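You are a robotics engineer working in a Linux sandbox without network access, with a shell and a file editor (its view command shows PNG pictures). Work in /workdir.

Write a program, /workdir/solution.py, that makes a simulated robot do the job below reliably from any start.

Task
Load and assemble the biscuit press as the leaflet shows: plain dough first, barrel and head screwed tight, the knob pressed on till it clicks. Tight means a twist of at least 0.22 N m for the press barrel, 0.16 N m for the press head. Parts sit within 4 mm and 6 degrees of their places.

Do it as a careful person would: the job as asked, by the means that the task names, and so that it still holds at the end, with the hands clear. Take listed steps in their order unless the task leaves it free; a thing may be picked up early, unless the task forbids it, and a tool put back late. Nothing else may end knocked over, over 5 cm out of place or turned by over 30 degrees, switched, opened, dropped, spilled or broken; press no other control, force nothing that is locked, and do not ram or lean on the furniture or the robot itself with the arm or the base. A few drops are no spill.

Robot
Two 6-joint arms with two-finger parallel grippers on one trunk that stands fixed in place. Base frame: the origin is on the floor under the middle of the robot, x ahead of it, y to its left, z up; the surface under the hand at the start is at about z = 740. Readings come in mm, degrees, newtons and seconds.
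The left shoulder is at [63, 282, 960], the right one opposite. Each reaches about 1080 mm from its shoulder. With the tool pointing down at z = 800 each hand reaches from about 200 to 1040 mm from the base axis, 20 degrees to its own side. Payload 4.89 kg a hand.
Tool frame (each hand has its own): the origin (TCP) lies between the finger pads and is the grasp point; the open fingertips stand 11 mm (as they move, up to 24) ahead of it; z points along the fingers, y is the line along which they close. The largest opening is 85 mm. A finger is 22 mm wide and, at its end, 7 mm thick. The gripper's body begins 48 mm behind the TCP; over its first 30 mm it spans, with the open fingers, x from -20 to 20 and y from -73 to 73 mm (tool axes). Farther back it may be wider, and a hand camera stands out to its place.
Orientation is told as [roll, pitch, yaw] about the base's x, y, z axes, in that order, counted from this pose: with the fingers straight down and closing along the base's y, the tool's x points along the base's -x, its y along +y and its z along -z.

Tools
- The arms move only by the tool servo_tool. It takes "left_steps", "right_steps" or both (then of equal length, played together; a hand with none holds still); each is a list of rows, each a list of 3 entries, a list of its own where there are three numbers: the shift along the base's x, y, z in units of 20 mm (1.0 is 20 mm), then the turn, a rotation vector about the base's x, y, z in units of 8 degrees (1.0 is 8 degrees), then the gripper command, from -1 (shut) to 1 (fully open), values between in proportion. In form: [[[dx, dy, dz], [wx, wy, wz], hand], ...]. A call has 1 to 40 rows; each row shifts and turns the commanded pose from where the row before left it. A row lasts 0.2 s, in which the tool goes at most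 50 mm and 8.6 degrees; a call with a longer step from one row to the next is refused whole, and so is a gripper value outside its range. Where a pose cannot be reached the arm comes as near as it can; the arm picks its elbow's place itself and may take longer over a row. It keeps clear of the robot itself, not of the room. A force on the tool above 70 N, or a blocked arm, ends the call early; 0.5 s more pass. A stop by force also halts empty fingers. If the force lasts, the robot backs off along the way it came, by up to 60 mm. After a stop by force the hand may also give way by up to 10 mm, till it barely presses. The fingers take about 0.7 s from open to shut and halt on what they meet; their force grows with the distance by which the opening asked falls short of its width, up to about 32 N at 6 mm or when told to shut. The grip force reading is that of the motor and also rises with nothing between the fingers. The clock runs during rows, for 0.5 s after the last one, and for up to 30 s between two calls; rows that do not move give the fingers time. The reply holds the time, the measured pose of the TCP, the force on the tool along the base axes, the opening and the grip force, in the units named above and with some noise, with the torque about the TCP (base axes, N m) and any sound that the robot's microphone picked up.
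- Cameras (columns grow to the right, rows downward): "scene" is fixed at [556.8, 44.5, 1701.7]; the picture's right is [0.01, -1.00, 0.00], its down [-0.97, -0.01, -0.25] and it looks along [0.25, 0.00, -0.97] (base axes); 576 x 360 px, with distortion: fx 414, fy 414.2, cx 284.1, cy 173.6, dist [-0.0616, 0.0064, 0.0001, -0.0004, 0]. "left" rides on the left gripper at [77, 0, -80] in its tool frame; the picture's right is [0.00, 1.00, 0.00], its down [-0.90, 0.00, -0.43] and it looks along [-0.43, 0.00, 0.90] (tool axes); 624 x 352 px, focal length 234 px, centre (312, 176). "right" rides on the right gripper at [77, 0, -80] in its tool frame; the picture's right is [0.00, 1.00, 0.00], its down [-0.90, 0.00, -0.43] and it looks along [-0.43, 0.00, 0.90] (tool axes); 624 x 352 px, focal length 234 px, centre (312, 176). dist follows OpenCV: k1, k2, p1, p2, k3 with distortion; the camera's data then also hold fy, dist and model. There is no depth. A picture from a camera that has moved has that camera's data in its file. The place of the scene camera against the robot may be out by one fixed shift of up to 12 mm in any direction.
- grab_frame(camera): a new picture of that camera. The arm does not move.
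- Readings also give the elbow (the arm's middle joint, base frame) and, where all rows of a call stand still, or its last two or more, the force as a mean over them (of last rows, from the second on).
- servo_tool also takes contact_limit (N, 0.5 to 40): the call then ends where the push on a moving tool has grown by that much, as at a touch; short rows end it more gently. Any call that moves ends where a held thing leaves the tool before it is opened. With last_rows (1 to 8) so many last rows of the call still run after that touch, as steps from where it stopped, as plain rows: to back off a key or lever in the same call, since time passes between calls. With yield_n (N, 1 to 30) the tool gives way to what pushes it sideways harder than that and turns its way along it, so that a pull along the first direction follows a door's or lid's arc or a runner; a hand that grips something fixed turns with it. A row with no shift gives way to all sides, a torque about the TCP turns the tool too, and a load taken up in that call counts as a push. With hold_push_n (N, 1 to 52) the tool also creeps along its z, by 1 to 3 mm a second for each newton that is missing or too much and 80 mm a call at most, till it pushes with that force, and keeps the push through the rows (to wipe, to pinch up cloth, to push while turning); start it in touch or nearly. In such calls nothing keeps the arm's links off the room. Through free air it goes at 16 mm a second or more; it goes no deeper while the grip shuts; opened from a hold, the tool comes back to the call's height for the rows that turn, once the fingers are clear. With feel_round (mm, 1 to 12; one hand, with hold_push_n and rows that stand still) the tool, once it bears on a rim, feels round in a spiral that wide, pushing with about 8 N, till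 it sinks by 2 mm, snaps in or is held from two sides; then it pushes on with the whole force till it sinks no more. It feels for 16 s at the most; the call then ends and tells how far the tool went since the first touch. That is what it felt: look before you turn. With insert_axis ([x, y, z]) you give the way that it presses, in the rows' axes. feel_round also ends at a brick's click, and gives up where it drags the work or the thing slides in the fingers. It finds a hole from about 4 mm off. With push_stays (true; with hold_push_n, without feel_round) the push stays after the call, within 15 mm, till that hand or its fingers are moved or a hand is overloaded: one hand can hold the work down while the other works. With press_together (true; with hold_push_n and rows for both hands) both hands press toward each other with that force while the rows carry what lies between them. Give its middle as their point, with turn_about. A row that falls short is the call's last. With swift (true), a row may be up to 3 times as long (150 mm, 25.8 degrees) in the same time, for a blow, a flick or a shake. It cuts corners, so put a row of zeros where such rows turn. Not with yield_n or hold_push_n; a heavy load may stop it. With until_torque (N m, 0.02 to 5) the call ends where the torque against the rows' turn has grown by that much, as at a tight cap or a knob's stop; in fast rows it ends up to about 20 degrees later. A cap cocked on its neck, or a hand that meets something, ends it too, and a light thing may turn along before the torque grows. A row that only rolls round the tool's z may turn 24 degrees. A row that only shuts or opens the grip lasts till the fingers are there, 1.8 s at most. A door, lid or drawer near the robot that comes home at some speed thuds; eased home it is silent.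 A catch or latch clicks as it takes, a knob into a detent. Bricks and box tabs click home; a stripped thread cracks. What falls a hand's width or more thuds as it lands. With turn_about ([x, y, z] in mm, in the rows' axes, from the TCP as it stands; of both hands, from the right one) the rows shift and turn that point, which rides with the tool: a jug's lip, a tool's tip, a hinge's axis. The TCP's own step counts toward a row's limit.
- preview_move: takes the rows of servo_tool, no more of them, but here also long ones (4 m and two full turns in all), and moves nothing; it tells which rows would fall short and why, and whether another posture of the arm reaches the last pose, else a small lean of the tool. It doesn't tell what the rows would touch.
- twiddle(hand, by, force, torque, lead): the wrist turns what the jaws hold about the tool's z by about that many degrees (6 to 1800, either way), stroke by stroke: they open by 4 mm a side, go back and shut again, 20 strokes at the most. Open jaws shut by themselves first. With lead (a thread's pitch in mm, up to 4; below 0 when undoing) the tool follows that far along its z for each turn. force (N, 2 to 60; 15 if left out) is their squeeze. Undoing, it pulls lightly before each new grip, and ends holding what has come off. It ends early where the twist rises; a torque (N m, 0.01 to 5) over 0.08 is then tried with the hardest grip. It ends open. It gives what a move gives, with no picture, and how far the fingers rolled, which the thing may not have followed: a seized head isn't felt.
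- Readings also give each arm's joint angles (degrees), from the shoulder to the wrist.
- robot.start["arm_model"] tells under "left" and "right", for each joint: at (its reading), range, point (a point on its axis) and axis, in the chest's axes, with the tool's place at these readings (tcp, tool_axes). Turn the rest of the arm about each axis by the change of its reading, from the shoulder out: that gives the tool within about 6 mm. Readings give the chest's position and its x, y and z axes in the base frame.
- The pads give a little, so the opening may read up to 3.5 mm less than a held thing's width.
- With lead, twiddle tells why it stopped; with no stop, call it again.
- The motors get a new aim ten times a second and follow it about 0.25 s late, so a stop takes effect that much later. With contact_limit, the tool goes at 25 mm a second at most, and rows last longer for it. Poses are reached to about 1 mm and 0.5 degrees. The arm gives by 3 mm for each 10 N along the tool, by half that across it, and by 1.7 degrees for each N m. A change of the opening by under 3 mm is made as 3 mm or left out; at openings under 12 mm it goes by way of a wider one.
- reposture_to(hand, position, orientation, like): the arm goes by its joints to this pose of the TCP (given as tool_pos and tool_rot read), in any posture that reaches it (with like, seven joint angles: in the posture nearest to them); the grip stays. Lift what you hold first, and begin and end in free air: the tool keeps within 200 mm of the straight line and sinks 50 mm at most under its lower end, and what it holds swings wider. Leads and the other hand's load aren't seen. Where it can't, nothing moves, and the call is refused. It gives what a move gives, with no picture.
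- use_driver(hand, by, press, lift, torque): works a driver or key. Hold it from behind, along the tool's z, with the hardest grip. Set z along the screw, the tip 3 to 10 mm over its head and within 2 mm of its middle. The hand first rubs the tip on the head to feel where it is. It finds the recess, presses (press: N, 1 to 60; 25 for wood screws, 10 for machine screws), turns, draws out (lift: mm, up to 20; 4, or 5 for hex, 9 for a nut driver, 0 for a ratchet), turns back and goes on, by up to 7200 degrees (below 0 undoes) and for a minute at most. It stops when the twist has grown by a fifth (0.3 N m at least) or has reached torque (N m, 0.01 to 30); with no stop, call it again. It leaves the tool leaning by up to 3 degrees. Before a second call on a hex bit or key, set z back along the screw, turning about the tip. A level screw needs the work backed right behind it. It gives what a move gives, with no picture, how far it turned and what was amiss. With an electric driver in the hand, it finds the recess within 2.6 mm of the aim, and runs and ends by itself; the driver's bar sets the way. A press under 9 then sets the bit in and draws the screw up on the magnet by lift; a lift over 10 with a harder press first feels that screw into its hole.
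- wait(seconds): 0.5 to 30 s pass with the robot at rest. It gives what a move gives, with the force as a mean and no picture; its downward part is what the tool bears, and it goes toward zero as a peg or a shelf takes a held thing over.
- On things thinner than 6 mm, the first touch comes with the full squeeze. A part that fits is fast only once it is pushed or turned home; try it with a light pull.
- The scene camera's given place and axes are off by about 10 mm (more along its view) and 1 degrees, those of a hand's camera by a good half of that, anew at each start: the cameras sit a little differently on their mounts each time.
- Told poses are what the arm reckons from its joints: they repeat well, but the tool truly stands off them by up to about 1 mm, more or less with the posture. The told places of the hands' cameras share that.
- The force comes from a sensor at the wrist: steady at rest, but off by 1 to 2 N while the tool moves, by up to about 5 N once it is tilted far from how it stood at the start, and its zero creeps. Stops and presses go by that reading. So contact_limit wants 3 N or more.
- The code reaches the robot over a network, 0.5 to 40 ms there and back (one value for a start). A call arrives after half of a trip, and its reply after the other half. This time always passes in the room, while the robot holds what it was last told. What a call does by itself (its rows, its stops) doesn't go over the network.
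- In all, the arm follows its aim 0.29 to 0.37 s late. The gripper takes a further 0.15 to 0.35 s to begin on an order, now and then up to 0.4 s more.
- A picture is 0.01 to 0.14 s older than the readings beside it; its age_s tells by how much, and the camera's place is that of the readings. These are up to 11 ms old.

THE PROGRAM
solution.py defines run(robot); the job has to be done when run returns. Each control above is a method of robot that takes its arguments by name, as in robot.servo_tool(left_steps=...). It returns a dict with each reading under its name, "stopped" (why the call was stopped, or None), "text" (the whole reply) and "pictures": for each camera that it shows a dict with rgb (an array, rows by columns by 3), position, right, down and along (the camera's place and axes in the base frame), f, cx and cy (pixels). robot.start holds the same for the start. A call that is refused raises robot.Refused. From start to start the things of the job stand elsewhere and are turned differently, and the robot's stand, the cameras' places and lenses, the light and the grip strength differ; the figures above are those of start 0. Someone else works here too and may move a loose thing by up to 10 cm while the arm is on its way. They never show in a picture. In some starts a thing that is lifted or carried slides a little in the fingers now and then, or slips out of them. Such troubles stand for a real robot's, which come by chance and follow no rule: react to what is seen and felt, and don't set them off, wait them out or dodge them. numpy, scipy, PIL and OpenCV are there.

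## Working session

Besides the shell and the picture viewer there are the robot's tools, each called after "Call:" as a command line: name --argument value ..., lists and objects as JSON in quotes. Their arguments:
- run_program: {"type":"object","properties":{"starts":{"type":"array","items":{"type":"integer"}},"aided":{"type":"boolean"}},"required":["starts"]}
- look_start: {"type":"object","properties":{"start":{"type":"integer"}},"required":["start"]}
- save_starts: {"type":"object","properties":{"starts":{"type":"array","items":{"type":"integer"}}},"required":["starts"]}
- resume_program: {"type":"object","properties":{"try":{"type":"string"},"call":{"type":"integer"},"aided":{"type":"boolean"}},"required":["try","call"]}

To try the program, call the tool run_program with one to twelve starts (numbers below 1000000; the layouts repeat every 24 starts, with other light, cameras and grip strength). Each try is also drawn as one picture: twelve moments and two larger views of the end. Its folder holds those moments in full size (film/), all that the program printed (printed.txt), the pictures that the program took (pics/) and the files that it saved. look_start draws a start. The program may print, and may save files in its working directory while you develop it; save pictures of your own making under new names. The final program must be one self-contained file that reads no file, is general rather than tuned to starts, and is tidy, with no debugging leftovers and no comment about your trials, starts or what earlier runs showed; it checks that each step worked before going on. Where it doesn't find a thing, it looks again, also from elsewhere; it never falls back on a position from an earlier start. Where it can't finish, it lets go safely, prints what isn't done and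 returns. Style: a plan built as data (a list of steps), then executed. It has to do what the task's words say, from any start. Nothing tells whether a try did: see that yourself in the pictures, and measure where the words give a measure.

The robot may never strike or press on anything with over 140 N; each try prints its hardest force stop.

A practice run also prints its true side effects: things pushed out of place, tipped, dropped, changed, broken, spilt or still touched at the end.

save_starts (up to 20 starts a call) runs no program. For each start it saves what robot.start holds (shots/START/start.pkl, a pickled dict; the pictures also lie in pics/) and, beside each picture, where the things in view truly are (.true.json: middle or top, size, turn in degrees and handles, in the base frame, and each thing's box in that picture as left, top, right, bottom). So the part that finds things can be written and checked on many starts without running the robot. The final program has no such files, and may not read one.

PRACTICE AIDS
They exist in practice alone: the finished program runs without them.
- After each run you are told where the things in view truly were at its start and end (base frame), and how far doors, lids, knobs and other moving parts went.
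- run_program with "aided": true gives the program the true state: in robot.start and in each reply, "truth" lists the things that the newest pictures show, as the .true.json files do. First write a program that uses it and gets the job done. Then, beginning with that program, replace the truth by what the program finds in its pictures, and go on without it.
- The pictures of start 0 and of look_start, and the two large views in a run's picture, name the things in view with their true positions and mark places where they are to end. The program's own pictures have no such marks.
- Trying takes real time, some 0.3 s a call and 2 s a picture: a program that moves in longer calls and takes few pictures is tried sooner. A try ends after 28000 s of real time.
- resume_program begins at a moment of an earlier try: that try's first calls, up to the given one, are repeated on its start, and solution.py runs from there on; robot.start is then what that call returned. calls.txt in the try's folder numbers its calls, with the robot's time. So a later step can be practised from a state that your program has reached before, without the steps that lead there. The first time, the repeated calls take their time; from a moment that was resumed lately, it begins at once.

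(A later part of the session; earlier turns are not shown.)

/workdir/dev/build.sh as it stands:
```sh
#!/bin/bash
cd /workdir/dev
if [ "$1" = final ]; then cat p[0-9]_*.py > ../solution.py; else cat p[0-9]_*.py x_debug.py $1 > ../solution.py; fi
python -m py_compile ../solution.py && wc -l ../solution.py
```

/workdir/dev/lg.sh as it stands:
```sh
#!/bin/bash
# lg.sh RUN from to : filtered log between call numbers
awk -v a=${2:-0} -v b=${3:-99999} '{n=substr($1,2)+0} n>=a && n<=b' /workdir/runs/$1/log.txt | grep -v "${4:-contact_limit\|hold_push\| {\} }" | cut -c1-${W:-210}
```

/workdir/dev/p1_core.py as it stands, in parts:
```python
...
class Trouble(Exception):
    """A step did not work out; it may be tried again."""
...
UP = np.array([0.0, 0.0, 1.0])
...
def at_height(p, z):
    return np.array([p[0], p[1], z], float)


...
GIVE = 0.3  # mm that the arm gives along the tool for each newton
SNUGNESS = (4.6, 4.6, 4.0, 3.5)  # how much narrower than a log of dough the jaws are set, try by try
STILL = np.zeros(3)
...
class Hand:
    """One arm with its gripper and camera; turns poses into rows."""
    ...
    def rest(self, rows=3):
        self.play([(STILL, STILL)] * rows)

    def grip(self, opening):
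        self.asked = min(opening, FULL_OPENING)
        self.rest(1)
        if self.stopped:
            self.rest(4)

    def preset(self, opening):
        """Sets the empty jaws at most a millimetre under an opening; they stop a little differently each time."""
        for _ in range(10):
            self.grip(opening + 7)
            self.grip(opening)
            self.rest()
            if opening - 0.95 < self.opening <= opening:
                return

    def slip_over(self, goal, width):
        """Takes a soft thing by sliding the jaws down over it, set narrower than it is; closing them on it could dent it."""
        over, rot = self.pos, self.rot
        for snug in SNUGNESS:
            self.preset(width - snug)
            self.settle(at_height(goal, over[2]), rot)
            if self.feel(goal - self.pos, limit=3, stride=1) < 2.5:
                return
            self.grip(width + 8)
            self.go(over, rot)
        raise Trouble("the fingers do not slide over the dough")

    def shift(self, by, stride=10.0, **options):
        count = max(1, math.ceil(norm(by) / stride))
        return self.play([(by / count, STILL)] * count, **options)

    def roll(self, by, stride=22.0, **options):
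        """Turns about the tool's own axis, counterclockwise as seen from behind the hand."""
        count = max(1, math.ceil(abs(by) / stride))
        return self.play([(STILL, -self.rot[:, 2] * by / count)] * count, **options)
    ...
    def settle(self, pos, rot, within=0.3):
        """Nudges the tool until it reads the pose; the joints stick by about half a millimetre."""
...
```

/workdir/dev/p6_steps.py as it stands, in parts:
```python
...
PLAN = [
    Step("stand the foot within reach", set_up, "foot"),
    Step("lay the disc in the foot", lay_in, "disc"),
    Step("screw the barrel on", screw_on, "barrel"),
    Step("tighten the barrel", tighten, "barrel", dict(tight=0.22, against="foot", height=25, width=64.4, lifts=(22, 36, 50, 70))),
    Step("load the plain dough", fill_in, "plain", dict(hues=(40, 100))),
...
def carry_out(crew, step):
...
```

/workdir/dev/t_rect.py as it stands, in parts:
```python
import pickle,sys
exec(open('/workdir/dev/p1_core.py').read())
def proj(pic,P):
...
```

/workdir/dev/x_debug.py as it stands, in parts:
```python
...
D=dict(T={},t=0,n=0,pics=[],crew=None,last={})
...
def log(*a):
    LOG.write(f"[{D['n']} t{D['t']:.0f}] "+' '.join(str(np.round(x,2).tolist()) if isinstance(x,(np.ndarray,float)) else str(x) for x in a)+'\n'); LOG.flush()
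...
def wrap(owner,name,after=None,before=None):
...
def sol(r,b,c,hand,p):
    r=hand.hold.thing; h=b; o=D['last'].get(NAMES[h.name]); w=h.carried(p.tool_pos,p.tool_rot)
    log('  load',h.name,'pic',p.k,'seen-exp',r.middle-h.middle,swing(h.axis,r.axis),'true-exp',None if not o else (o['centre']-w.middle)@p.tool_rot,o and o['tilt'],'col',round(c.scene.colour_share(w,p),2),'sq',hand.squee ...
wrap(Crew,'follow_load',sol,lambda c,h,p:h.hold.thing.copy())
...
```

Call:
run_program --starts '[12,16,20,104,11,13,14,17,18,21,23,2]' --aided true

```text
start 12: the program ran to its end; ended at 1195 s after 817 calls; force stops 0; side effects: none; picture: runs/063_start12/film.png
truly, at the start (base frame, mm): biscuit press foot middle [853.0, 38.0, 765.0], turned -92.0 degrees; star disc middle [901.0, 267.0, 793.0], turned -92.0 degrees; plain dough log middle [970.0, 71.0, 769.0], turned -71.0 degrees; cocoa dough log middle [772.0, -76.0, 769.0], turned -132.0 degrees; press piston middle [729.0, -156.0, 765.0], turned -141.0 degrees; press rod middle [898.0, 197.0, 813.0], turned -92.0 degrees; press barrel middle [817.0, 150.0, 802.0], turned -92.0 degrees; press head middle [727.0, 61.0, 765.0], turned -88.0 degrees; press knob middle [908.0, -244.0, 752.0], turned -98.0 degrees
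truly, at the end (base frame, mm): biscuit press foot middle [755.0, 28.0, 765.0], turned -118.0 degrees; press piston middle [756.0, 28.0, 853.0], turned -149.0 degrees; press rod middle [756.0, 29.0, 907.0], turned -92.0 degrees; press barrel middle [755.0, 28.0, 820.0], turned 22.0 degrees; press head middle [755.0, 28.0, 874.0], turned 64.0 degrees; press knob middle [756.0, 29.0, 963.0], turned -52.0 degrees; door lever middle [539.0, 722.0, 1021.0], turned to -0.0 degrees (shut 0.0, open 40.0); door middle [250.0, 722.0, 999.0], turned to 0.0 degrees (shut 0.0, open 100.0)
truly, parts that move: door turns from 0 (shut) to 100 (open) degrees: 0 at the start, 0 to 0 on the way, 0 at the end; door lever turns from 0 (shut) to 40 (open) degrees: -0 at the start, -0 to -0 on the way, -0 at the end
done: stand the foot within reach
done: lay the disc in the foot
done: screw the barrel on
barrel tightened with 0.37 N m
done: tighten the barrel
done: load the plain dough
done: load the cocoa dough
done: put the piston in
done: screw the head on
head tightened with 0.28 N m
done: tighten the head
done: put the rod in
done: press the knob on

start 16: the program ran to its end; ended at 2070 s after 1370 calls; force stops 0; side effects: none; picture: runs/063_start16/film.png
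truly, at the start (base frame, mm): biscuit press foot middle [833.0, 12.0, 765.0], turned 94.0 degrees; star disc middle [832.0, 237.0, 793.0], turned -90.0 degrees; plain dough log middle [681.0, -32.0, 769.0], turned 32.0 degrees; cocoa dough log middle [885.0, -299.0, 759.0], turned -160.0 degrees; press piston middle [757.0, -266.0, 760.0], turned -120.0 degrees; press rod middle [832.0, 167.0, 813.0], turned -90.0 degrees; press barrel middle [752.0, 117.0, 802.0], turned -90.0 degrees; press head middle [915.0, 110.0, 765.0], turned 12.0 degrees; press knob middle [858.0, -199.0, 764.0], turned -145.0 degrees; beech holder middle [832.0, 207.0, 772.0], turned -90.0 degrees; green prep board middle [791.0, 47.0, 746.0], turned -90.0 degrees
truly, at the end (base frame, mm): biscuit press foot middle [778.0, -5.0, 765.0], turned 95.0 degrees; press piston middle [779.0, -5.0, 853.0], turned -108.0 degrees; press rod middle [779.0, -5.0, 907.0], turned -91.0 degrees; press barrel middle [778.0, -5.0, 820.0], turned 51.0 degrees; press head middle [778.0, -5.0, 874.0], turned 166.0 degrees; press knob middle [779.0, -4.0, 963.0], turned -31.0 degrees
truly, parts that move: door lever turns from 0 (shut) to 40 (open) degrees: -0 at the start, -0 to -0 on the way, -0 at the end; door turns from 0 (shut) to 100 (open) degrees: 0 at the start, 0 to 0 on the way, 0 at the end
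done: stand the foot within reach
done: lay the disc in the foot
done: screw the barrel on
barrel tightened with 0.39 N m
done: tighten the barrel
done: load the plain dough
load the cocoa dough: the cocoa is not between the fingers
load the cocoa dough: the cocoa is not between the fingers
load the cocoa dough: the cocoa is not between the fingers
done: load the cocoa dough
done: put the piston in
done: screw the head on
head tightened with 0.27 N m
done: tighten the head
done: put the rod in
done: press the knob on

start 20: the program ran to its end; ended at 1671 s after 1211 calls; force stops 0; side effects: none; picture: runs/063_start20/film.png
truly, at the start (base frame, mm): biscuit press foot middle [817.0, -41.0, 765.0], turned -4.0 degrees; star disc middle [887.0, 207.0, 793.0], turned -89.0 degrees; plain dough log middle [810.0, 251.0, 769.0], turned -127.0 degrees; cocoa dough log middle [737.0, -300.0, 764.0], turned -55.0 degrees; press piston middle [977.0, -111.0, 765.0], turned -82.0 degrees; press rod middle [888.0, 137.0, 813.0], turned -89.0 degrees; press barrel middle [851.0, 67.0, 776.0], turned 78.0 degrees; press head middle [729.0, 69.0, 765.0], turned -46.0 degrees; press knob middle [862.0, -311.0, 758.0], turned -5.0 degrees; beech holder middle [888.0, 177.0, 772.0], turned -89.0 degrees; green prep board middle [850.0, 17.0, 746.0], turned -89.0 degrees
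truly, at the end (base frame, mm): biscuit press foot middle [752.0, -37.0, 765.0], turned -20.0 degrees; press rod middle [752.0, -36.0, 907.0], turned -90.0 degrees; press barrel middle [752.0, -37.0, 820.0], turned -6.0 degrees; press head middle [752.0, -37.0, 874.0], turned 105.0 degrees; press knob middle [752.0, -36.0, 963.0], turned -100.0 degrees; door lever middle [539.0, 622.0, 1021.0], turned to -0.0 degrees (shut 0.0, open 40.0); door middle [250.0, 622.0, 999.0], turned to 0.0 degrees (shut 0.0, open 100.0)
truly, parts that move: door turns from 0 (shut) to 100 (open) degrees: 0 at the start, 0 to 0 on the way, 0 at the end; door lever turns from 0 (shut) to 40 (open) degrees: -0 at the start, -0 to -0 on the way, -0 at the end
done: stand the foot within reach
done: lay the disc in the foot
screw the barrel on: the barrel takes no thread
done: screw the barrel on
barrel tightened with 0.38 N m
done: tighten the barrel
done: load the plain dough
done: load the cocoa dough
done: put the piston in
done: screw the head on
head tightened with 0.28 N m
done: tighten the head
done: put the rod in
press the knob on: the knob is not between the fingers
done: press the knob on

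start 104: the program ran to its end; ended at 1689 s after 1168 calls; force stops 0; side effects: none; picture: runs/063_start104/film.png
truly, at the start (base frame, mm): biscuit press foot middle [857.0, 36.0, 765.0], turned -93.0 degrees; star disc middle [908.0, 264.0, 793.0], turned -93.0 degrees; plain dough log middle [772.0, 338.0, 769.0], turned 166.0 degrees; cocoa dough log middle [816.0, -140.0, 769.0], turned -23.0 degrees; press piston middle [738.0, -198.0, 765.0], turned 46.0 degrees; press rod middle [905.0, 194.0, 813.0], turned -93.0 degrees; press barrel middle [820.0, 131.0, 776.0], turned 97.0 degrees; press head middle [763.0, 30.0, 765.0], turned -99.0 degrees; press knob middle [913.0, -174.0, 764.0], turned 29.0 degrees; beech holder middle [907.0, 234.0, 772.0], turned -93.0 degrees; door lever middle [539.0, 672.0, 1021.0], turned to -0.0 degrees (shut 0.0, open 40.0); green prep board middle [859.0, 76.0, 746.0], turned -93.0 degrees
truly, at the end (base frame, mm): biscuit press foot middle [771.0, 3.0, 765.0], turned -119.0 degrees; press piston middle [771.0, 3.0, 853.0], turned 40.0 degrees; press rod middle [771.0, 3.0, 907.0], turned -89.0 degrees; press barrel middle [771.0, 3.0, 820.0], turned -24.0 degrees; press head middle [771.0, 3.0, 874.0], turned 48.0 degrees; press knob middle [771.0, 3.0, 963.0], turned 146.0 degrees; door lever middle [539.0, 672.0, 1021.0], turned to -0.0 degrees (shut 0.0, open 40.0); door middle [250.0, 672.0, 999.0], turned to 0.0 degrees (shut 0.0, open 100.0)
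truly, parts that move: door lever turns from 0 (shut) to 40 (open) degrees: -0 at the start, -0 to -0 on the way, -0 at the end; door turns from 0 (shut) to 100 (open) degrees: 0 at the start, 0 to 0 on the way, 0 at the end
stand the foot within reach: the foot is not between the fingers
done: stand the foot within reach
done: lay the disc in the foot
done: screw the barrel on
barrel tightened with 0.33 N m
done: tighten the barrel
done: load the plain dough
done: load the cocoa dough
done: put the piston in
screw the head on: the head is not between the fingers
done: screw the head on
head tightened with 0.27 N m
done: tighten the head
done: put the rod in
done: press the knob on

start 11: the program ran to its end; ended at 1711 s after 1231 calls; force stops 0; side effects: none; picture: runs/063_start11/film.png
truly, at the start (base frame, mm): biscuit press foot middle [805.0, 55.0, 765.0], turned -90.0 degrees; star disc middle [845.0, 285.0, 793.0], turned -90.0 degrees; plain dough log middle [723.0, 278.0, 769.0], turned -93.0 degrees; cocoa dough log middle [709.0, -67.0, 769.0], turned 107.0 degrees; press piston middle [926.0, 9.0, 765.0], turned -31.0 degrees; press rod middle [845.0, 215.0, 813.0], turned -90.0 degrees; press barrel middle [845.0, 145.0, 776.0], turned 82.0 degrees; press head middle [692.0, 38.0, 765.0], turned -46.0 degrees; press knob middle [869.0, -110.0, 764.0], turned 8.0 degrees; beech holder middle [845.0, 255.0, 772.0], turned -90.0 degrees; green prep board middle [805.0, 95.0, 746.0], turned -90.0 degrees
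truly, at the end (base frame, mm): biscuit press foot middle [780.0, -6.0, 765.0], turned -106.0 degrees; press piston middle [780.0, -6.0, 853.0], turned -29.0 degrees; press rod middle [780.0, -5.0, 907.0], turned -80.0 degrees; press barrel middle [780.0, -6.0, 820.0], turned -45.0 degrees; press head middle [780.0, -6.0, 874.0], turned 94.0 degrees; press knob middle [779.0, -5.0, 963.0], turned 123.0 degrees
truly, parts that move: door turns from 0 (shut) to 100 (open) degrees: 0 at the start, 0 to 0 on the way, 0 at the end
done: stand the foot within reach
done: lay the disc in the foot
screw the barrel on: the barrel takes no thread
done: screw the barrel on
barrel tightened with 0.41 N m
done: tighten the barrel
done: load the plain dough
done: load the cocoa dough
done: put the piston in
done: screw the head on
head tightened with 0.28 N m
done: tighten the head
put the rod in: the rod is not between the fingers
done: put the rod in
done: press the knob on

start 13: the program ran to its end; ended at 1091 s after 784 calls; force stops 0; side effects: none; picture: runs/063_start13/film.png
truly, at the start (base frame, mm): biscuit press foot middle [865.0, 72.0, 765.0], turned -99.0 degrees; star disc middle [879.0, 311.0, 793.0], turned -91.0 degrees; plain dough log middle [701.0, 310.0, 769.0], turned -153.0 degrees; cocoa dough log middle [768.0, -148.0, 769.0], turned -119.0 degrees; press piston middle [705.0, 85.0, 765.0], turned -128.0 degrees; press rod middle [878.0, 241.0, 813.0], turned -91.0 degrees; press barrel middle [797.0, 193.0, 802.0], turned -91.0 degrees; press head middle [930.0, -154.0, 765.0], turned 114.0 degrees; press knob middle [845.0, -80.0, 764.0], turned -178.0 degrees; beech holder middle [879.0, 281.0, 772.0], turned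 -91.0 degrees; green prep board middle [835.0, 122.0, 746.0], turned -91.0 degrees
truly, at the end (base frame, mm): biscuit press foot middle [772.0, -1.0, 765.0], turned -108.0 degrees; press piston middle [772.0, -1.0, 853.0], turned -126.0 degrees; press rod middle [772.0, 0.0, 907.0], turned -61.0 degrees; press barrel middle [772.0, -1.0, 820.0], turned 38.0 degrees; press head middle [772.0, -1.0, 874.0], turned -67.0 degrees; press knob middle [772.0, 0.0, 963.0], turned -62.0 degrees
truly, parts that move: door turns from 0 (shut) to 100 (open) degrees: 0 at the start, 0 to 0 on the way, 0 at the end
done: stand the foot within reach
done: lay the disc in the foot
done: screw the barrel on
barrel tightened with 0.37 N m
done: tighten the barrel
done: load the plain dough
done: load the cocoa dough
done: put the piston in
done: screw the head on
head tightened with 0.27 N m
done: tighten the head
done: put the rod in
done: press the knob on

start 14: the program ran to its end; ended at 1484 s after 1016 calls; force stops 0; side effects: none; picture: runs/063_start14/film.png
truly, at the start (base frame, mm): biscuit press foot middle [843.0, 39.0, 765.0], turned 40.0 degrees; star disc middle [840.0, 270.0, 793.0], turned -89.0 degrees; plain dough log middle [686.0, 238.0, 769.0], turned 89.0 degrees; cocoa dough log middle [670.0, -147.0, 769.0], turned 65.0 degrees; press piston middle [896.0, -193.0, 765.0], turned 92.0 degrees; press rod middle [841.0, 201.0, 813.0], turned -89.0 degrees; press barrel middle [762.0, 149.0, 802.0], turned -89.0 degrees; press head middle [670.0, 78.0, 765.0], turned 168.0 degrees; press knob middle [865.0, -121.0, 764.0], turned -118.0 degrees
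truly, at the end (base frame, mm): biscuit press foot middle [769.0, 4.0, 765.0], turned 22.0 degrees; press piston middle [769.0, 4.0, 853.0], turned 94.0 degrees; press rod middle [769.0, 4.0, 907.0], turned -91.0 degrees; press barrel middle [769.0, 4.0, 820.0], turned 36.0 degrees; press head middle [769.0, 4.0, 874.0], turned -38.0 degrees; press knob middle [768.0, 4.0, 963.0], turned -5.0 degrees
truly, parts that move: door turns from 0 (shut) to 100 (open) degrees: 0 at the start, 0 to 0 on the way, 0 at the end
done: stand the foot within reach
done: lay the disc in the foot
done: screw the barrel on
barrel tightened with 0.43 N m
done: tighten the barrel
load the plain dough: the plain is not between the fingers
load the plain dough: the plain is not between the fingers
load the plain dough: the plain is not between the fingers
done: load the plain dough
done: load the cocoa dough
done: put the piston in
done: screw the head on
head tightened with 0.28 N m
done: tighten the head
done: put the rod in
done: press the knob on

start 17: the program ran to its end; ended at 1933 s after 1304 calls; force stops 0; side effects: none; picture: runs/063_start17/film.png
truly, at the start (base frame, mm): biscuit press foot middle [871.0, -3.0, 765.0], turned 1.0 degrees; star disc middle [868.0, 176.0, 793.0], turned -94.0 degrees; plain dough log middle [868.0, 267.0, 769.0], turned 6.0 degrees; cocoa dough log middle [741.0, -276.0, 769.0], turned 51.0 degrees; press piston middle [765.0, -97.0, 765.0], turned 33.0 degrees; press rod middle [863.0, 106.0, 813.0], turned -94.0 degrees; press barrel middle [770.0, 16.0, 776.0], turned 84.0 degrees; press head middle [887.0, -202.0, 765.0], turned 158.0 degrees; press knob middle [856.0, -279.0, 764.0], turned -64.0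 degrees; beech holder middle [866.0, 146.0, 772.0], turned -94.0 degrees
truly, at the end (base frame, mm): biscuit press foot middle [720.0, 4.0, 765.0], turned -9.0 degrees; press rod middle [720.0, 4.0, 907.0], turned -94.0 degrees; press barrel middle [720.0, 4.0, 820.0], turned -26.0 degrees; press head middle [720.0, 4.0, 874.0], turned -2.0 degrees; press knob middle [720.0, 4.0, 963.0], turned -177.0 degrees; door lever middle [489.0, 622.0, 1021.0], turned to -0.0 degrees (shut 0.0, open 40.0)
truly, parts that move: door turns from 0 (shut) to 100 (open) degrees: 0 at the start, 0 to 0 on the way, 0 at the end; door lever turns from 0 (shut) to 40 (open) degrees: -0 at the start, -0 to -0 on the way, -0 at the end
done: stand the foot within reach
done: lay the disc in the foot
screw the barrel on: the barrel takes no thread
done: screw the barrel on
barrel tightened with 0.32 N m
done: tighten the barrel
load the plain dough: the plain is not between the fingers
done: load the plain dough
load the cocoa dough: the cocoa is not between the fingers
done: load the cocoa dough
done: put the piston in
done: screw the head on
head tightened with 0.28 N m
done: tighten the head
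done: put the rod in
done: press the knob on

start 18: the program ran to its end; ended at 1547 s after 1134 calls; force stops 0; side effects: none; picture: runs/063_start18/film.png
truly, at the start (base frame, mm): biscuit press foot middle [867.0, 66.0, 765.0], turned 171.0 degrees; star disc middle [867.0, 275.0, 793.0], turned -93.0 degrees; plain dough log middle [689.0, 199.0, 769.0], turned 94.0 degrees; cocoa dough log middle [683.0, 54.0, 769.0], turned 54.0 degrees; press piston middle [895.0, -154.0, 765.0], turned -164.0 degrees; press rod middle [863.0, 205.0, 813.0], turned -93.0 degrees; press barrel middle [781.0, 159.0, 802.0], turned -93.0 degrees; press head middle [726.0, -37.0, 765.0], turned 67.0 degrees; press knob middle [835.0, -174.0, 764.0], turned -93.0 degrees; beech holder middle [865.0, 245.0, 772.0], turned -93.0 degrees; green prep board middle [818.0, 88.0, 746.0], turned -93.0 degrees
truly, at the end (base frame, mm): biscuit press foot middle [778.0, 1.0, 765.0], turned 154.0 degrees; press piston middle [778.0, 1.0, 853.0], turned -160.0 degrees; press rod middle [778.0, 2.0, 907.0], turned -91.0 degrees; press barrel middle [778.0, 1.0, 820.0], turned 29.0 degrees; press head middle [778.0, 1.0, 874.0], turned -93.0 degrees; press knob middle [778.0, 1.0, 963.0], turned 12.0 degrees
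truly, parts that move: door turns from 0 (shut) to 100 (open) degrees: 0 at the start, 0 to 0 on the way, 0 at the end
done: stand the foot within reach
done: lay the disc in the foot
done: screw the barrel on
barrel tightened with 0.40 N m
done: tighten the barrel
done: load the plain dough
load the cocoa dough: the cocoa is not between the fingers
done: load the cocoa dough
done: put the piston in
done: screw the head on
head tightened with 0.27 N m
done: tighten the head
done: put the rod in
done: press the knob on

start 21: the program ran to its end; ended at 1253 s after 907 calls; force stops 0; side effects: none; picture: runs/063_start21/film.png
truly, at the start (base frame, mm): biscuit press foot middle [878.0, -30.0, 765.0], turned -109.0 degrees; star disc middle [846.0, 186.0, 793.0], turned -90.0 degrees; plain dough log middle [758.0, 264.0, 769.0], turned -24.0 degrees; cocoa dough log middle [683.0, 23.0, 769.0], turned -51.0 degrees; press piston middle [799.0, -198.0, 765.0], turned 51.0 degrees; press rod middle [847.0, 116.0, 813.0], turned -90.0 degrees; press barrel middle [778.0, -55.0, 777.0], turned -4.0 degrees; press head middle [928.0, -212.0, 765.0], turned -52.0 degrees; press knob middle [851.0, -298.0, 764.0], turned 96.0 degrees; beech holder middle [846.0, 156.0, 772.0], turned -90.0 degrees
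truly, at the end (base frame, mm): biscuit press foot middle [710.0, 100.0, 765.0], turned -83.0 degrees; press rod middle [709.0, 100.0, 907.0], turned -91.0 degrees; press barrel middle [710.0, 100.0, 820.0], turned -133.0 degrees; press head middle [710.0, 100.0, 874.0], turned 140.0 degrees; press knob middle [709.0, 100.0, 963.0], turned -9.0 degrees
truly, parts that move: door turns from 0 (shut) to 100 (open) degrees: 0 at the start, 0 to 0 on the way, 0 at the end
done: stand the foot within reach
done: lay the disc in the foot
done: screw the barrel on
barrel tightened with 0.32 N m
done: tighten the barrel
done: load the plain dough
done: load the cocoa dough
done: put the piston in
done: screw the head on
head tightened with 0.27 N m
done: tighten the head
done: put the rod in
done: press the knob on

start 23: the program ran to its end; ended at 918 s after 585 calls; force stops 0; side effects: none; picture: runs/063_start23/film.png
truly, at the start (base frame, mm): biscuit press foot middle [806.0, 62.0, 765.0], turned -14.0 degrees; star disc middle [853.0, 329.0, 793.0], turned -88.0 degrees; plain dough log middle [726.0, 274.0, 769.0], turned -115.0 degrees; cocoa dough log middle [684.0, 167.0, 769.0], turned -105.0 degrees; press piston middle [688.0, -48.0, 765.0], turned 67.0 degrees; press rod middle [855.0, 259.0, 813.0], turned -88.0 degrees; press barrel middle [844.0, 184.0, 776.0], turned 92.0 degrees; press head middle [947.0, -117.0, 765.0], turned -121.0 degrees; press knob middle [815.0, -79.0, 764.0], turned 63.0 degrees; beech holder middle [854.0, 299.0, 772.0], turned -88.0 degrees; green prep board middle [819.0, 138.0, 746.0], turned -88.0 degrees
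truly, at the end (base frame, mm): biscuit press foot middle [738.0, 70.0, 765.0], turned -16.0 degrees; star disc middle [738.0, 70.0, 769.0], turned -92.0 degrees; plain dough log middle [726.0, 274.0, 769.0], turned -115.0 degrees; cocoa dough log middle [684.0, 167.0, 769.0], turned -105.0 degrees; press piston middle [688.0, -48.0, 765.0], turned 67.0 degrees; press rod middle [855.0, 259.0, 813.0], turned -88.0 degrees; press barrel middle [844.0, 206.0, 777.0], turned 91.0 degrees; press head middle [947.0, -117.0, 765.0], turned -121.0 degrees; press knob middle [815.0, -79.0, 764.0], turned 63.0 degrees
truly, parts that move: door turns from 0 (shut) to 100 (open) degrees: 0 at the start, 0 to 0 on the way, 0 at the end
done: stand the foot within reach
done: lay the disc in the foot
screw the barrel on: there is no way to take the barrel
screw the barrel on: there is no way to take the barrel
screw the barrel on: there is no way to take the barrel
screw the barrel on: there is no way to take the barrel
screw the barrel on: there is no way to take the barrel
screw the barrel on: there is no way to take the barrel
screw the barrel on: there is no way to take the barrel
screw the barrel on: there is no way to take the barrel
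NOT DONE: screw the barrel on
NOT DONE: tighten the barrel
NOT DONE: load the plain dough
NOT DONE: load the cocoa dough
NOT DONE: put the piston in
NOT DONE: screw the head on
NOT DONE: tighten the head
NOT DONE: put the rod in
NOT DONE: press the knob on

start 2: the program ran to its end; ended at 1569 s after 1111 calls; force stops 0; side effects: none; picture: runs/063_start2/film.png
truly, at the start (base frame, mm): biscuit press foot middle [779.0, -33.0, 765.0], turned -21.0 degrees; star disc middle [854.0, 237.0, 793.0], turned -93.0 degrees; plain dough log middle [669.0, -38.0, 769.0], turned 25.0 degrees; cocoa dough log middle [673.0, -204.0, 769.0], turned -22.0 degrees; press piston middle [772.0, -137.0, 765.0], turned -19.0 degrees; press rod middle [851.0, 167.0, 813.0], turned -93.0 degrees; press barrel middle [768.0, 121.0, 802.0], turned -93.0 degrees; press head middle [907.0, 3.0, 765.0], turned -141.0 degrees; press knob middle [811.0, -246.0, 764.0], turned 17.0 degrees; green prep board middle [805.0, 49.0, 746.0], turned -93.0 degrees; beech holder middle [853.0, 207.0, 772.0], turned -93.0 degrees
truly, at the end (base frame, mm): biscuit press foot middle [776.0, -1.0, 765.0], turned -17.0 degrees; press piston middle [776.0, -1.0, 853.0], turned -14.0 degrees; press rod middle [775.0, -1.0, 907.0], turned -94.0 degrees; press barrel middle [776.0, -1.0, 820.0], turned 50.0 degrees; press head middle [776.0, -1.0, 874.0], turned 59.0 degrees; press knob middle [776.0, -1.0, 963.0], turned 130.0 degrees
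truly, parts that move: door turns from 0 (shut) to 100 (open) degrees: 0 at the start, 0 to 0 on the way, 0 at the end
stand the foot within reach: the foot is not between the fingers
done: stand the foot within reach
done: lay the disc in the foot
done: screw the barrel on
barrel tightened with 0.41 N m
done: tighten the barrel
done: load the plain dough
load the cocoa dough: the fingers do not slide over the dough
done: load the cocoa dough
done: put the piston in
done: screw the head on
head tightened with 0.27 N m
done: tighten the head
done: put the rod in
done: press the knob on
```

```bash
cd /workdir && for s in 14 16 17 18 2; do echo "== $s"; W=175 dev/lg.sh 063_start$s 0 99999 "XXX" | sed -n '/end tighten the barrel/,/end load the cocoa/p' | grep "pick \|cradle\|load \|TROUBLE\|moved.*dough\|left the tool" | grep -v "== end" | sed 's/<run_path>.Trouble://; s/seen-exp/se/; s/true-exp/te/; s/ open.*//; s/\[\([0-9]*\) t[0-9]*\]/\1/; s/ {[^}]*} / /; s/F \[.*\] T [-0-9.]* //; s/in row.*left the tool.*/LEFT/' | cut -c1-130 | head -34; done
```

```text
== 14
315 pick plain left [685.43, 238.36, 792.56] yaw 0 slant 0 lean 0.0
396 cradle 36.6 30.7 8.2
397     l 1 [0.0, 0.0, 0.0] [685.6, 238.6, 792.2] w 37.4 0.1 LEFT
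401 !! TROUBLE  the plain is not between the fingers
458 pick plain left [685.91, 238.67, 792.56] yaw 0 slant 0 lean 0.0
476 cradle 36.0 36.3 0.6
481 !! TROUBLE  the plain is not between the fingers
537 pick plain left [685.64, 237.7, 792.56] yaw 0 slant 0 lean 0.0
559 cradle 36.0 36.3 0.4
564 !! TROUBLE  the plain is not between the fingers
619 pick plain left [685.3, 237.76, 792.56] yaw 0 slant 0 lean 0.0
637 cradle 36.0 36.3 0.8
642   load plain pic 96 se [0.0, 0.0, 0.0] [0.0, -0.0, -0.0] te [-1.05, -0.74, -0.3] 0 col 0.95 sq 0.8
647   load plain pic 97 se [0.0, 0.0, 0.0] [0.0, -0.0, -0.0] te [-0.6, -0.42, 0.1] 0 col 0.97 sq 0.6
658   truth moved plain dough log [768.0, 2.0, 918.0] [767.0, 3.0, 788.0] 0
669 pick cocoa right [670.68, -147.62, 792.56] yaw 0 slant 0 lean 0.0
714 cradle 36.0 31.8 12.1
719   load cocoa pic 103 se [0.0, 0.0, 0.0] [0.0, -0.0, -0.0] te [0.31, -0.09, -0.0] 0 col 0.91 sq 0.7
724   load cocoa pic 104 se [0.0, 0.0, 0.0] [0.0, -0.0, -0.0] te [-0.39, 0.1, -1.0] 0 col 0.92 sq 1.0
740   truth moved cocoa dough log [767.0, 3.0, 918.0] [767.0, 3.0, 823.0] 0
== 16
316 pick plain right [680.94, -31.45, 792.57] yaw 0 slant 0 lean 0.0
369 cradle 36.0 36.7 1.7
374   load plain pic 49 se [0.0, 0.0, 0.0] [0.0, -0.0, 0.0] te [0.04, 0.88, -0.6] 0 col 0.88 sq 0.5
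379   load plain pic 50 se [0.0, 0.0, 0.0] [0.0, -0.0, 0.0] te [-0.38, 0.29, -0.39] 0 col 0.98 sq 0.7
389   truth moved plain dough log [778.0, -5.0, 917.0] [778.0, -5.0, 788.0] 0
397 pick cocoa right [884.74, -312.2, 771.03] yaw -89 slant 46 lean 45.0
443 cradle 36.0 36.7 0.7
448   load cocoa pic 56 se [0.0, 0.0, 0.0] [0.0, -0.0, -0.0] te [1.08, 0.6, 1.19] 93 col 0.74 sq 1.5
453 !! TROUBLE  the cocoa is not between the fingers
508 pick cocoa right [720.13, -284.98, 780.56] yaw 15 slant 0 lean 0.0
643 cradle 37.1 37.7 0.6
648 !! TROUBLE  the cocoa is not between the fingers
703 pick cocoa right [720.08, -285.32, 780.56] yaw 15 slant 0 lean 0.0
835 cradle 37.1 37.7 0.6
840 !! TROUBLE  the cocoa is not between the fingers
896 pick cocoa right [720.28, -285.12, 780.56] yaw 15 slant 0 lean 0.0
998 cradle 36.6 36.7 1.4
1003   load cocoa pic 102 se [0.0, 0.0, 0.0] [0.0, -0.0, 0.0] te [0.23, -0.78, -0.11] 0 col 0.9 sq 1.1
1008   load cocoa pic 103 se [0.0, 0.0, 0.0] [0.0, -0.0, 0.0] te [0.16, -1.34, -0.4] 0 col 0.88 sq 1.3
1019   truth moved cocoa dough log [779.0, -7.0, 918.0] [779.0, -5.0, 823.0] 0
== 17
553   truth moved plain dough log [868.0, 267.0, 769.0] [936.0, 216.0, 769.0] 0
558 pick plain left [936.46, 215.89, 792.56] yaw 0 slant 0 lean 0.0
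630 cradle 36.6 37.6 1.1
635 !! TROUBLE  the plain is not between the fingers
693 pick plain left [935.92, 216.67, 792.56] yaw 0 slant 0 lean 0.0
719 cradle 36.0 36.9 0.3
724   load plain pic 109 se [0.0, 0.0, 0.0] [0.0, -0.0, -0.0] te [0.23, 1.06, 0.7] 0 col 0.89 sq 0.5
729   load plain pic 110 se [0.0, 0.0, 0.0] [0.0, -0.0, -0.0] te [0.01, 0.02, 0.41] 0 col 0.9 sq 1.4
739   truth moved plain dough log [718.0, 5.0, 918.0] [719.0, 4.0, 788.0] 0
748 pick cocoa right [740.64, -275.7, 792.56] yaw 0 slant 0 lean 0.0
875 cradle 36.6 37.2 1.0
880 !! TROUBLE  the cocoa is not between the fingers
937 pick cocoa right [740.37, -275.9, 792.56] yaw 0 slant 0 lean 0.0
986 cradle 36.0 36.9 1.1
991   load cocoa pic 131 se [0.0, 0.0, 0.0] [0.0, -0.0, 0.0] te [-0.83, 0.06, -0.11] 1 col 0.87 sq 0.7
996   load cocoa pic 132 se [0.0, 0.0, 0.0] [0.0, -0.0, 0.0] te [-1.21, 0.01, 0.29] 1 col 0.9 sq 1.0
1007   truth moved cocoa dough log [720.0, 5.0, 917.0] [718.0, 3.0, 823.0] 0
== 18
385 pick plain left [688.09, 199.29, 792.56] yaw 0 slant 0 lean 0.0
479 cradle 36.0 36.3 0.5
484   load plain pic 59 se [0.0, 0.0, 0.0] [0.0, -0.0, -0.0] te [-1.45, -0.54, 0.59] 1 col 0.97 sq 0.8
489   load plain pic 60 se [0.0, 0.0, 0.0] [0.0, -0.0, -0.0] te [-0.51, -0.29, -0.2] 1 col 0.96 sq 0.8
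507   truth moved plain dough log [776.0, 1.0, 918.0] [777.0, -1.0, 788.0] 0
515 pick cocoa left [682.17, 54.72, 792.55] yaw 0 slant 0 lean 0.0
668 cradle 37.1 37.6 0.9
673 !! TROUBLE  the cocoa is not between the fingers
728 pick cocoa left [681.03, 61.58, 792.56] yaw 0 slant 0 lean 0.0
818 cradle 36.0 36.8 1.8
823   load cocoa pic 81 se [0.0, 0.0, 0.0] [0.0, -0.0, 0.0] te [-1.3, -0.28, -0.5] 1 col 0.89 sq 0.7
828   load cocoa pic 82 se [0.0, 0.0, 0.0] [0.0, -0.0, 0.0] te [-1.0, 0.39, -0.61] 0 col 0.91 sq 0.5
844   truth moved cocoa dough log [777.0, 1.0, 918.0] [776.0, 0.0, 823.0] 0
== 2
436 pick plain right [668.3, -37.67, 792.57] yaw 0 slant 0 lean 0.0
532 cradle 36.0 36.9 1.1
537   load plain pic 79 se [0.0, 0.0, 0.0] [0.0, -0.0, 0.0] te [-0.36, 0.62, -0.69] 1 col 0.94 sq 2.0
542   load plain pic 80 se [0.0, 0.0, 0.0] [0.0, -0.0, 0.0] te [-0.43, 0.07, 0.01] 0 col 0.97 sq 0.9
552   truth moved plain dough log [775.0, -1.0, 917.0] [774.0, -2.0, 788.0] 0
560 pick cocoa right [672.65, -204.03, 792.56] yaw 0 slant 0 lean 0.0
707 !! TROUBLE  the fingers do not slide over the dough
762 pick cocoa right [672.92, -207.21, 792.56] yaw 0 slant 0 lean 0.0
809 cradle 36.0 36.9 1.1
814   load cocoa pic 99 se [0.0, 0.0, 0.0] [0.0, -0.0, 0.0] te [-0.97, -0.03, -0.11] 0 col 0.87 sq 0.7
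819   load cocoa pic 100 se [0.0, 0.0, 0.0] [0.0, -0.0, 0.0] te [-0.77, 0.08, 0.29] 0 col 0.9 sq 0.4
833   truth moved cocoa dough log [775.0, -1.0, 917.0] [774.0, -1.0, 823.0] 0
```

```bash
cd /workdir && f(){ W=200 dev/lg.sh $1 $2 $3 XXX | sed 's/\[\([0-9]*\) t[0-9]*\]/\1/; s/ {[^}]*} / /; s/ T [-0-9.]* / /; s/(.* hand): //; s/   */ /g; s/\[[-0-9.]*, [-0-9.]*, \([-0-9.]*\)\] \[/\1 [/' | cut -c1-130; }; f 063_start14 316 396; echo; f 063_start14 670 714; echo; f 063_start16 509 643 | head -32; echo;  f 063_start2 561 707 | head -24
```

```text
323 preset 36.0 35.9
333 l 36 -35.83 [685.3, 238.4, 807.9] F [0.3, -0.4, 0.9] w 35.9 0.0 in row 23 the force on the tool changed by as much as []
335 l 16 -15.73 [685.3, 238.2, 807.2] F [0.1, -0.5, 0.9] w 35.9 0.1 in row 4 the force on the tool changed by as much as w []
337 l 15 -14.83 [685.4, 238.2, 807.2] F [0.1, -0.5, 1.1] w 35.9 0.6 in row 3 the force on the tool changed by as much as w []
343 preset 36.0 35.9
345 l 36 -35.53 [685.3, 238.8, 808.7] F [-0.8, -0.1, 1.0] w 36.3 0.7 in row 22 the force on the tool changed by as much as []
347 l 17 -16.53 [685.4, 238.4, 807.9] F [-1.1, -0.4, 0.9] w 36.3 0.0 in row 4 the force on the tool changed by as much as w []
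349 l 16 -15.53 [685.4, 238.5, 806.5] F [0.1, -0.4, 0.6] w 36.3 0.4 in row 5 the force on the tool changed by as much as w []
351 l 15 -14.23 [685.5, 238.4, 806.3] F [0.0, -0.7, 0.9] w 36.3 0.1 in row 4 the force on the tool changed by as much as w []
384 preset 36.6 37.4
394 l 36 -35.93 [686.0, 238.4, 798.3] F [0.2, 0.1, 1.5] w 34.8 1.9 in row 33 the force on the tool changed by as much as []
396 l 6 -5.63 [685.7, 238.5, 793.4] F [-0.3, -1.0, 2.9] w 30.7 8.2 []
396 cradle 36.6 30.7 8.2

704 preset 36.0 36.3
706 r 37 -36.14 [670.5, -148.9, 807.0] F [-0.5, 0.5, -0.1] w 36.6 0.6 in row 24 the force on the tool changed by as much as []
708 r 15 -14.63 [670.7, -148.7, 804.7] F [-0.6, 0.2, -0.1] w 36.6 0.7 in row 5 the force on the tool changed by as much as []
710 r 13 -12.44 [670.9, -148.8, 800.9] F [-0.4, 0.0, 0.0] w 36.6 0.7 in row 7 the force on the tool changed by as much as []
712 r 10 -9.24 [671.0, -148.7, 798.2] F [-0.2, 0.7, 0.2] w 36.6 0.8 in row 7 the force on the tool changed by as much as []
714 r 6 -5.84 [670.2, -148.7, 793.2] F [-0.5, -0.1, 2.3] w 31.8 12.1 []
714 cradle 36.0 31.8 12.1

543 preset 36.0 36.5
545 r 36 -35.55 [719.6, -285.2, 795.8] F [0.6, -0.5, 0.8] w 36.5 0.0 in row 23 the force on the tool changed by as much as []
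547 r 16 -15.75 [719.4, -285.6, 795.4] F [-0.2, 0.0, 0.7] w 36.5 0.1 in row 4 the force on the tool changed by as much as []
580 preset 36.0 36.5
582 r 36 -35.55 [719.7, -285.5, 795.9] F [0.0, 0.5, 0.7] w 36.5 0.5 in row 23 the force on the tool changed by as much as []
584 r 16 -15.75 [719.8, -285.3, 795.0] F [0.1, 0.4, 1.5] w 36.5 0.3 in row 5 the force on the tool changed by as much as []
586 r 15 -14.65 [719.9, -285.4, 795.1] F [-0.1, -0.1, 1.0] w 36.5 0.7 in row 4 the force on the tool changed by as much as []
592 preset 36.6 36.5
594 r 36 -35.65 [719.7, -285.2, 797.0] F [0.2, -0.9, 1.0] w 36.5 0.3 in row 21 the force on the tool changed by as much as []
596 r 17 -16.65 [719.8, -285.1, 796.0] F [0.1, -0.3, 1.1] w 36.5 0.6 in row 4 the force on the tool changed by as much as []
629 preset 37.1 37.7
639 r 36 -35.55 [719.5, -285.6, 788.3] F [0.6, 0.0, 1.0] w 37.7 0.3 in row 30 the force on the tool changed by as much as []
641 r 8 -7.95 [719.7, -285.4, 783.8] F [0.0, -0.1, 0.5] w 37.7 0.2 in row 7 the force on the tool changed by as much as []
643 r 4 -3.54 [719.7, -285.5, 781.1] F [0.7, 0.3, 1.2] w 37.7 0.6 []
643 cradle 37.1 37.7 0.6

595 preset 36.0 36.5
605 r 37 -36.24 [671.2, -205.0, 807.7] F [0.4, -0.2, 0.6] w 36.5 0.1 in row 23 the force on the tool changed by as much as []
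607 r 16 -15.54 [671.3, -205.0, 807.5] F [0.2, -0.2, 0.4] w 36.5 0.1 in row 3 the force on the tool changed by as much as []
640 preset 36.0 36.5
644 r 36 -35.94 [671.5, -203.6, 809.5] F [0.4, -0.1, 0.1] w 36.5 0.2 in row 22 the force on the tool changed by as much as []
646 r 18 -17.25 [671.6, -204.0, 808.0] F [0.1, -0.3, 0.6] w 36.5 0.3 in row 6 the force on the tool changed by as much as []
648 r 16 -15.45 [671.7, -203.9, 807.2] F [0.4, -0.5, 1.0] w 36.5 0.2 in row 4 the force on the tool changed by as much as []
654 preset 36.6 36.5
658 r 37 -36.54 [672.1, -204.2, 808.7] F [0.0, -0.1, 0.8] w 36.5 0.2 in row 23 the force on the tool changed by as much as []
660 r 17 -16.24 [672.2, -204.3, 807.9] F [0.6, -0.2, 0.7] w 36.5 0.7 in row 5 the force on the tool changed by as much as []
662 r 16 -15.44 [672.3, -204.2, 807.1] F [1.0, -0.1, 1.1] w 36.5 0.2 in row 4 the force on the tool changed by as much as []
664 r 15 -14.74 [672.3, -204.2, 806.6] F [0.3, -0.8, 1.3] w 36.5 0.1 in row 5 the force on the tool changed by as much as []
697 preset 37.1 37.6
702 r 36 -35.84 [671.8, -204.2, 808.6] F [0.2, -0.2, 0.5] w 37.6 0.1 in row 23 the force on the tool changed by as much as []
704 r 17 -16.24 [671.7, -204.7, 806.6] F [0.4, -0.4, 1.5] w 37.6 0.7 in row 6 the force on the tool changed by as much as []
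707 !! TROUBLE <run_path>.Trouble: the fingers do not slide over the dough
```

```bash
cd /workdir/dev && python3 - <<'E'
s=open('p1_core.py').read()
a=s.index('    def preset(self, opening):'); b=s.index('    def shift(self, by')
s=s[:a]+'''    def preset(self, opening):
        """Sets the empty jaws a little under an opening; where they stop depends on where they come from."""
        for tries, run_up in enumerate((14, 9, 19, 11, 16, 7, 13, 21, 8, 18, 10, 15)):
            self.grip(opening + run_up)
            self.grip(opening - 0.2 * (tries // 3))
            self.rest()
            if opening - 0.8 < self.opening <= opening:
                return

    def slip_over(self, goal, width):
        """Takes a soft thing by sliding the jaws down over it, set narrower than it is; closing them on it could dent it."""
        over, rot = at_height(goal, self.pos[2]), self.rot
        for snug in SNUGNESS:
            self.preset(width - snug)
            self.settle(over, rot)
            self.rest()
            idle = self.force[2]
            for _ in range(30):
                self.play([(max(goal[2] - self.pos[2], -2) * UP, STILL)] + [(STILL, STILL)] * 2)
                if self.pos[2] < goal[2] + 1:
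                    return
                if self.force[2] - idle > 3.5:
                    break
            self.grip(width + 8)
            self.go(over, rot)
        raise Trouble("the fingers do not slide over the dough")

'''+s[b:]
s=s.replace('SNUGNESS = (4.6, 4.6, 4.0, 3.5)','SNUGNESS = (4.85, 4.85, 4.4, 3.9)')
open('p1_core.py','w').write(s)
E
cat > /tmp/e1.py <<'E'
def go(c):
    TR=[]; p0=Hand.play
    def play(h,steps,**k):
        r=p0(h,steps,**k)
        if D.get('tr'): TR.append(f'{h.pos[2]:.0f}:{h.opening}/{h.squeeze}/{h.force[2]:.1f}'+'!'*(not r))
        return r
    Hand.play=play
    wrap(Hand,'preset',lambda *a:(TR.clear(),D.update(tr=True)),lambda *a:D.update(tr=False))
    wrap(Crew,'release',None,lambda *a:(D.get('tr') and log('trace',*TR[-44:]),D.update(tr=False)))
    for s in PLAN[STEP:6]:
        if not carry_out(c,s): break
        print('done',s.words)
E
cd ..; (echo "STEP=4"; cat /tmp/e1.py) > /tmp/e2.py; grep -n "end tighten the barrel\|end load the plain" runs/063_start{14,16,17,18,2}/log.txt | cut -c1-80; python3 dev/res.py 063_start14 306 4 /tmp/e2.py
```

```text
runs/063_start14/log.txt:60:[307 t456] == end tighten the barrel True cpu 0s
runs/063_start14/log.txt:109:[658 t975] == end load the plain dough True cpu 63s
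runs/063_start16/log.txt:61:[306 t473] == end tighten the barrel True cpu 0s
runs/063_start16/log.txt:80:[389 t584] == end load the plain dough True cpu 1s
runs/063_start17/log.txt:126:[547 t816] == end tighten the barrel True cpu 2s
runs/063_start17/log.txt:160:[739 t1104] == end load the plain dough True cpu 25
runs/063_start18/log.txt:72:[376 t536] == end tighten the barrel True cpu 0s
runs/063_start18/log.txt:94:[507 t693] == end load the plain dough True cpu 1s
runs/063_start2/log.txt:70:[427 t629] == end tighten the barrel True cpu 0s
runs/063_start2/log.txt:96:[552 t786] == end load the plain dough True cpu 2s
2005 ../solution.py
```

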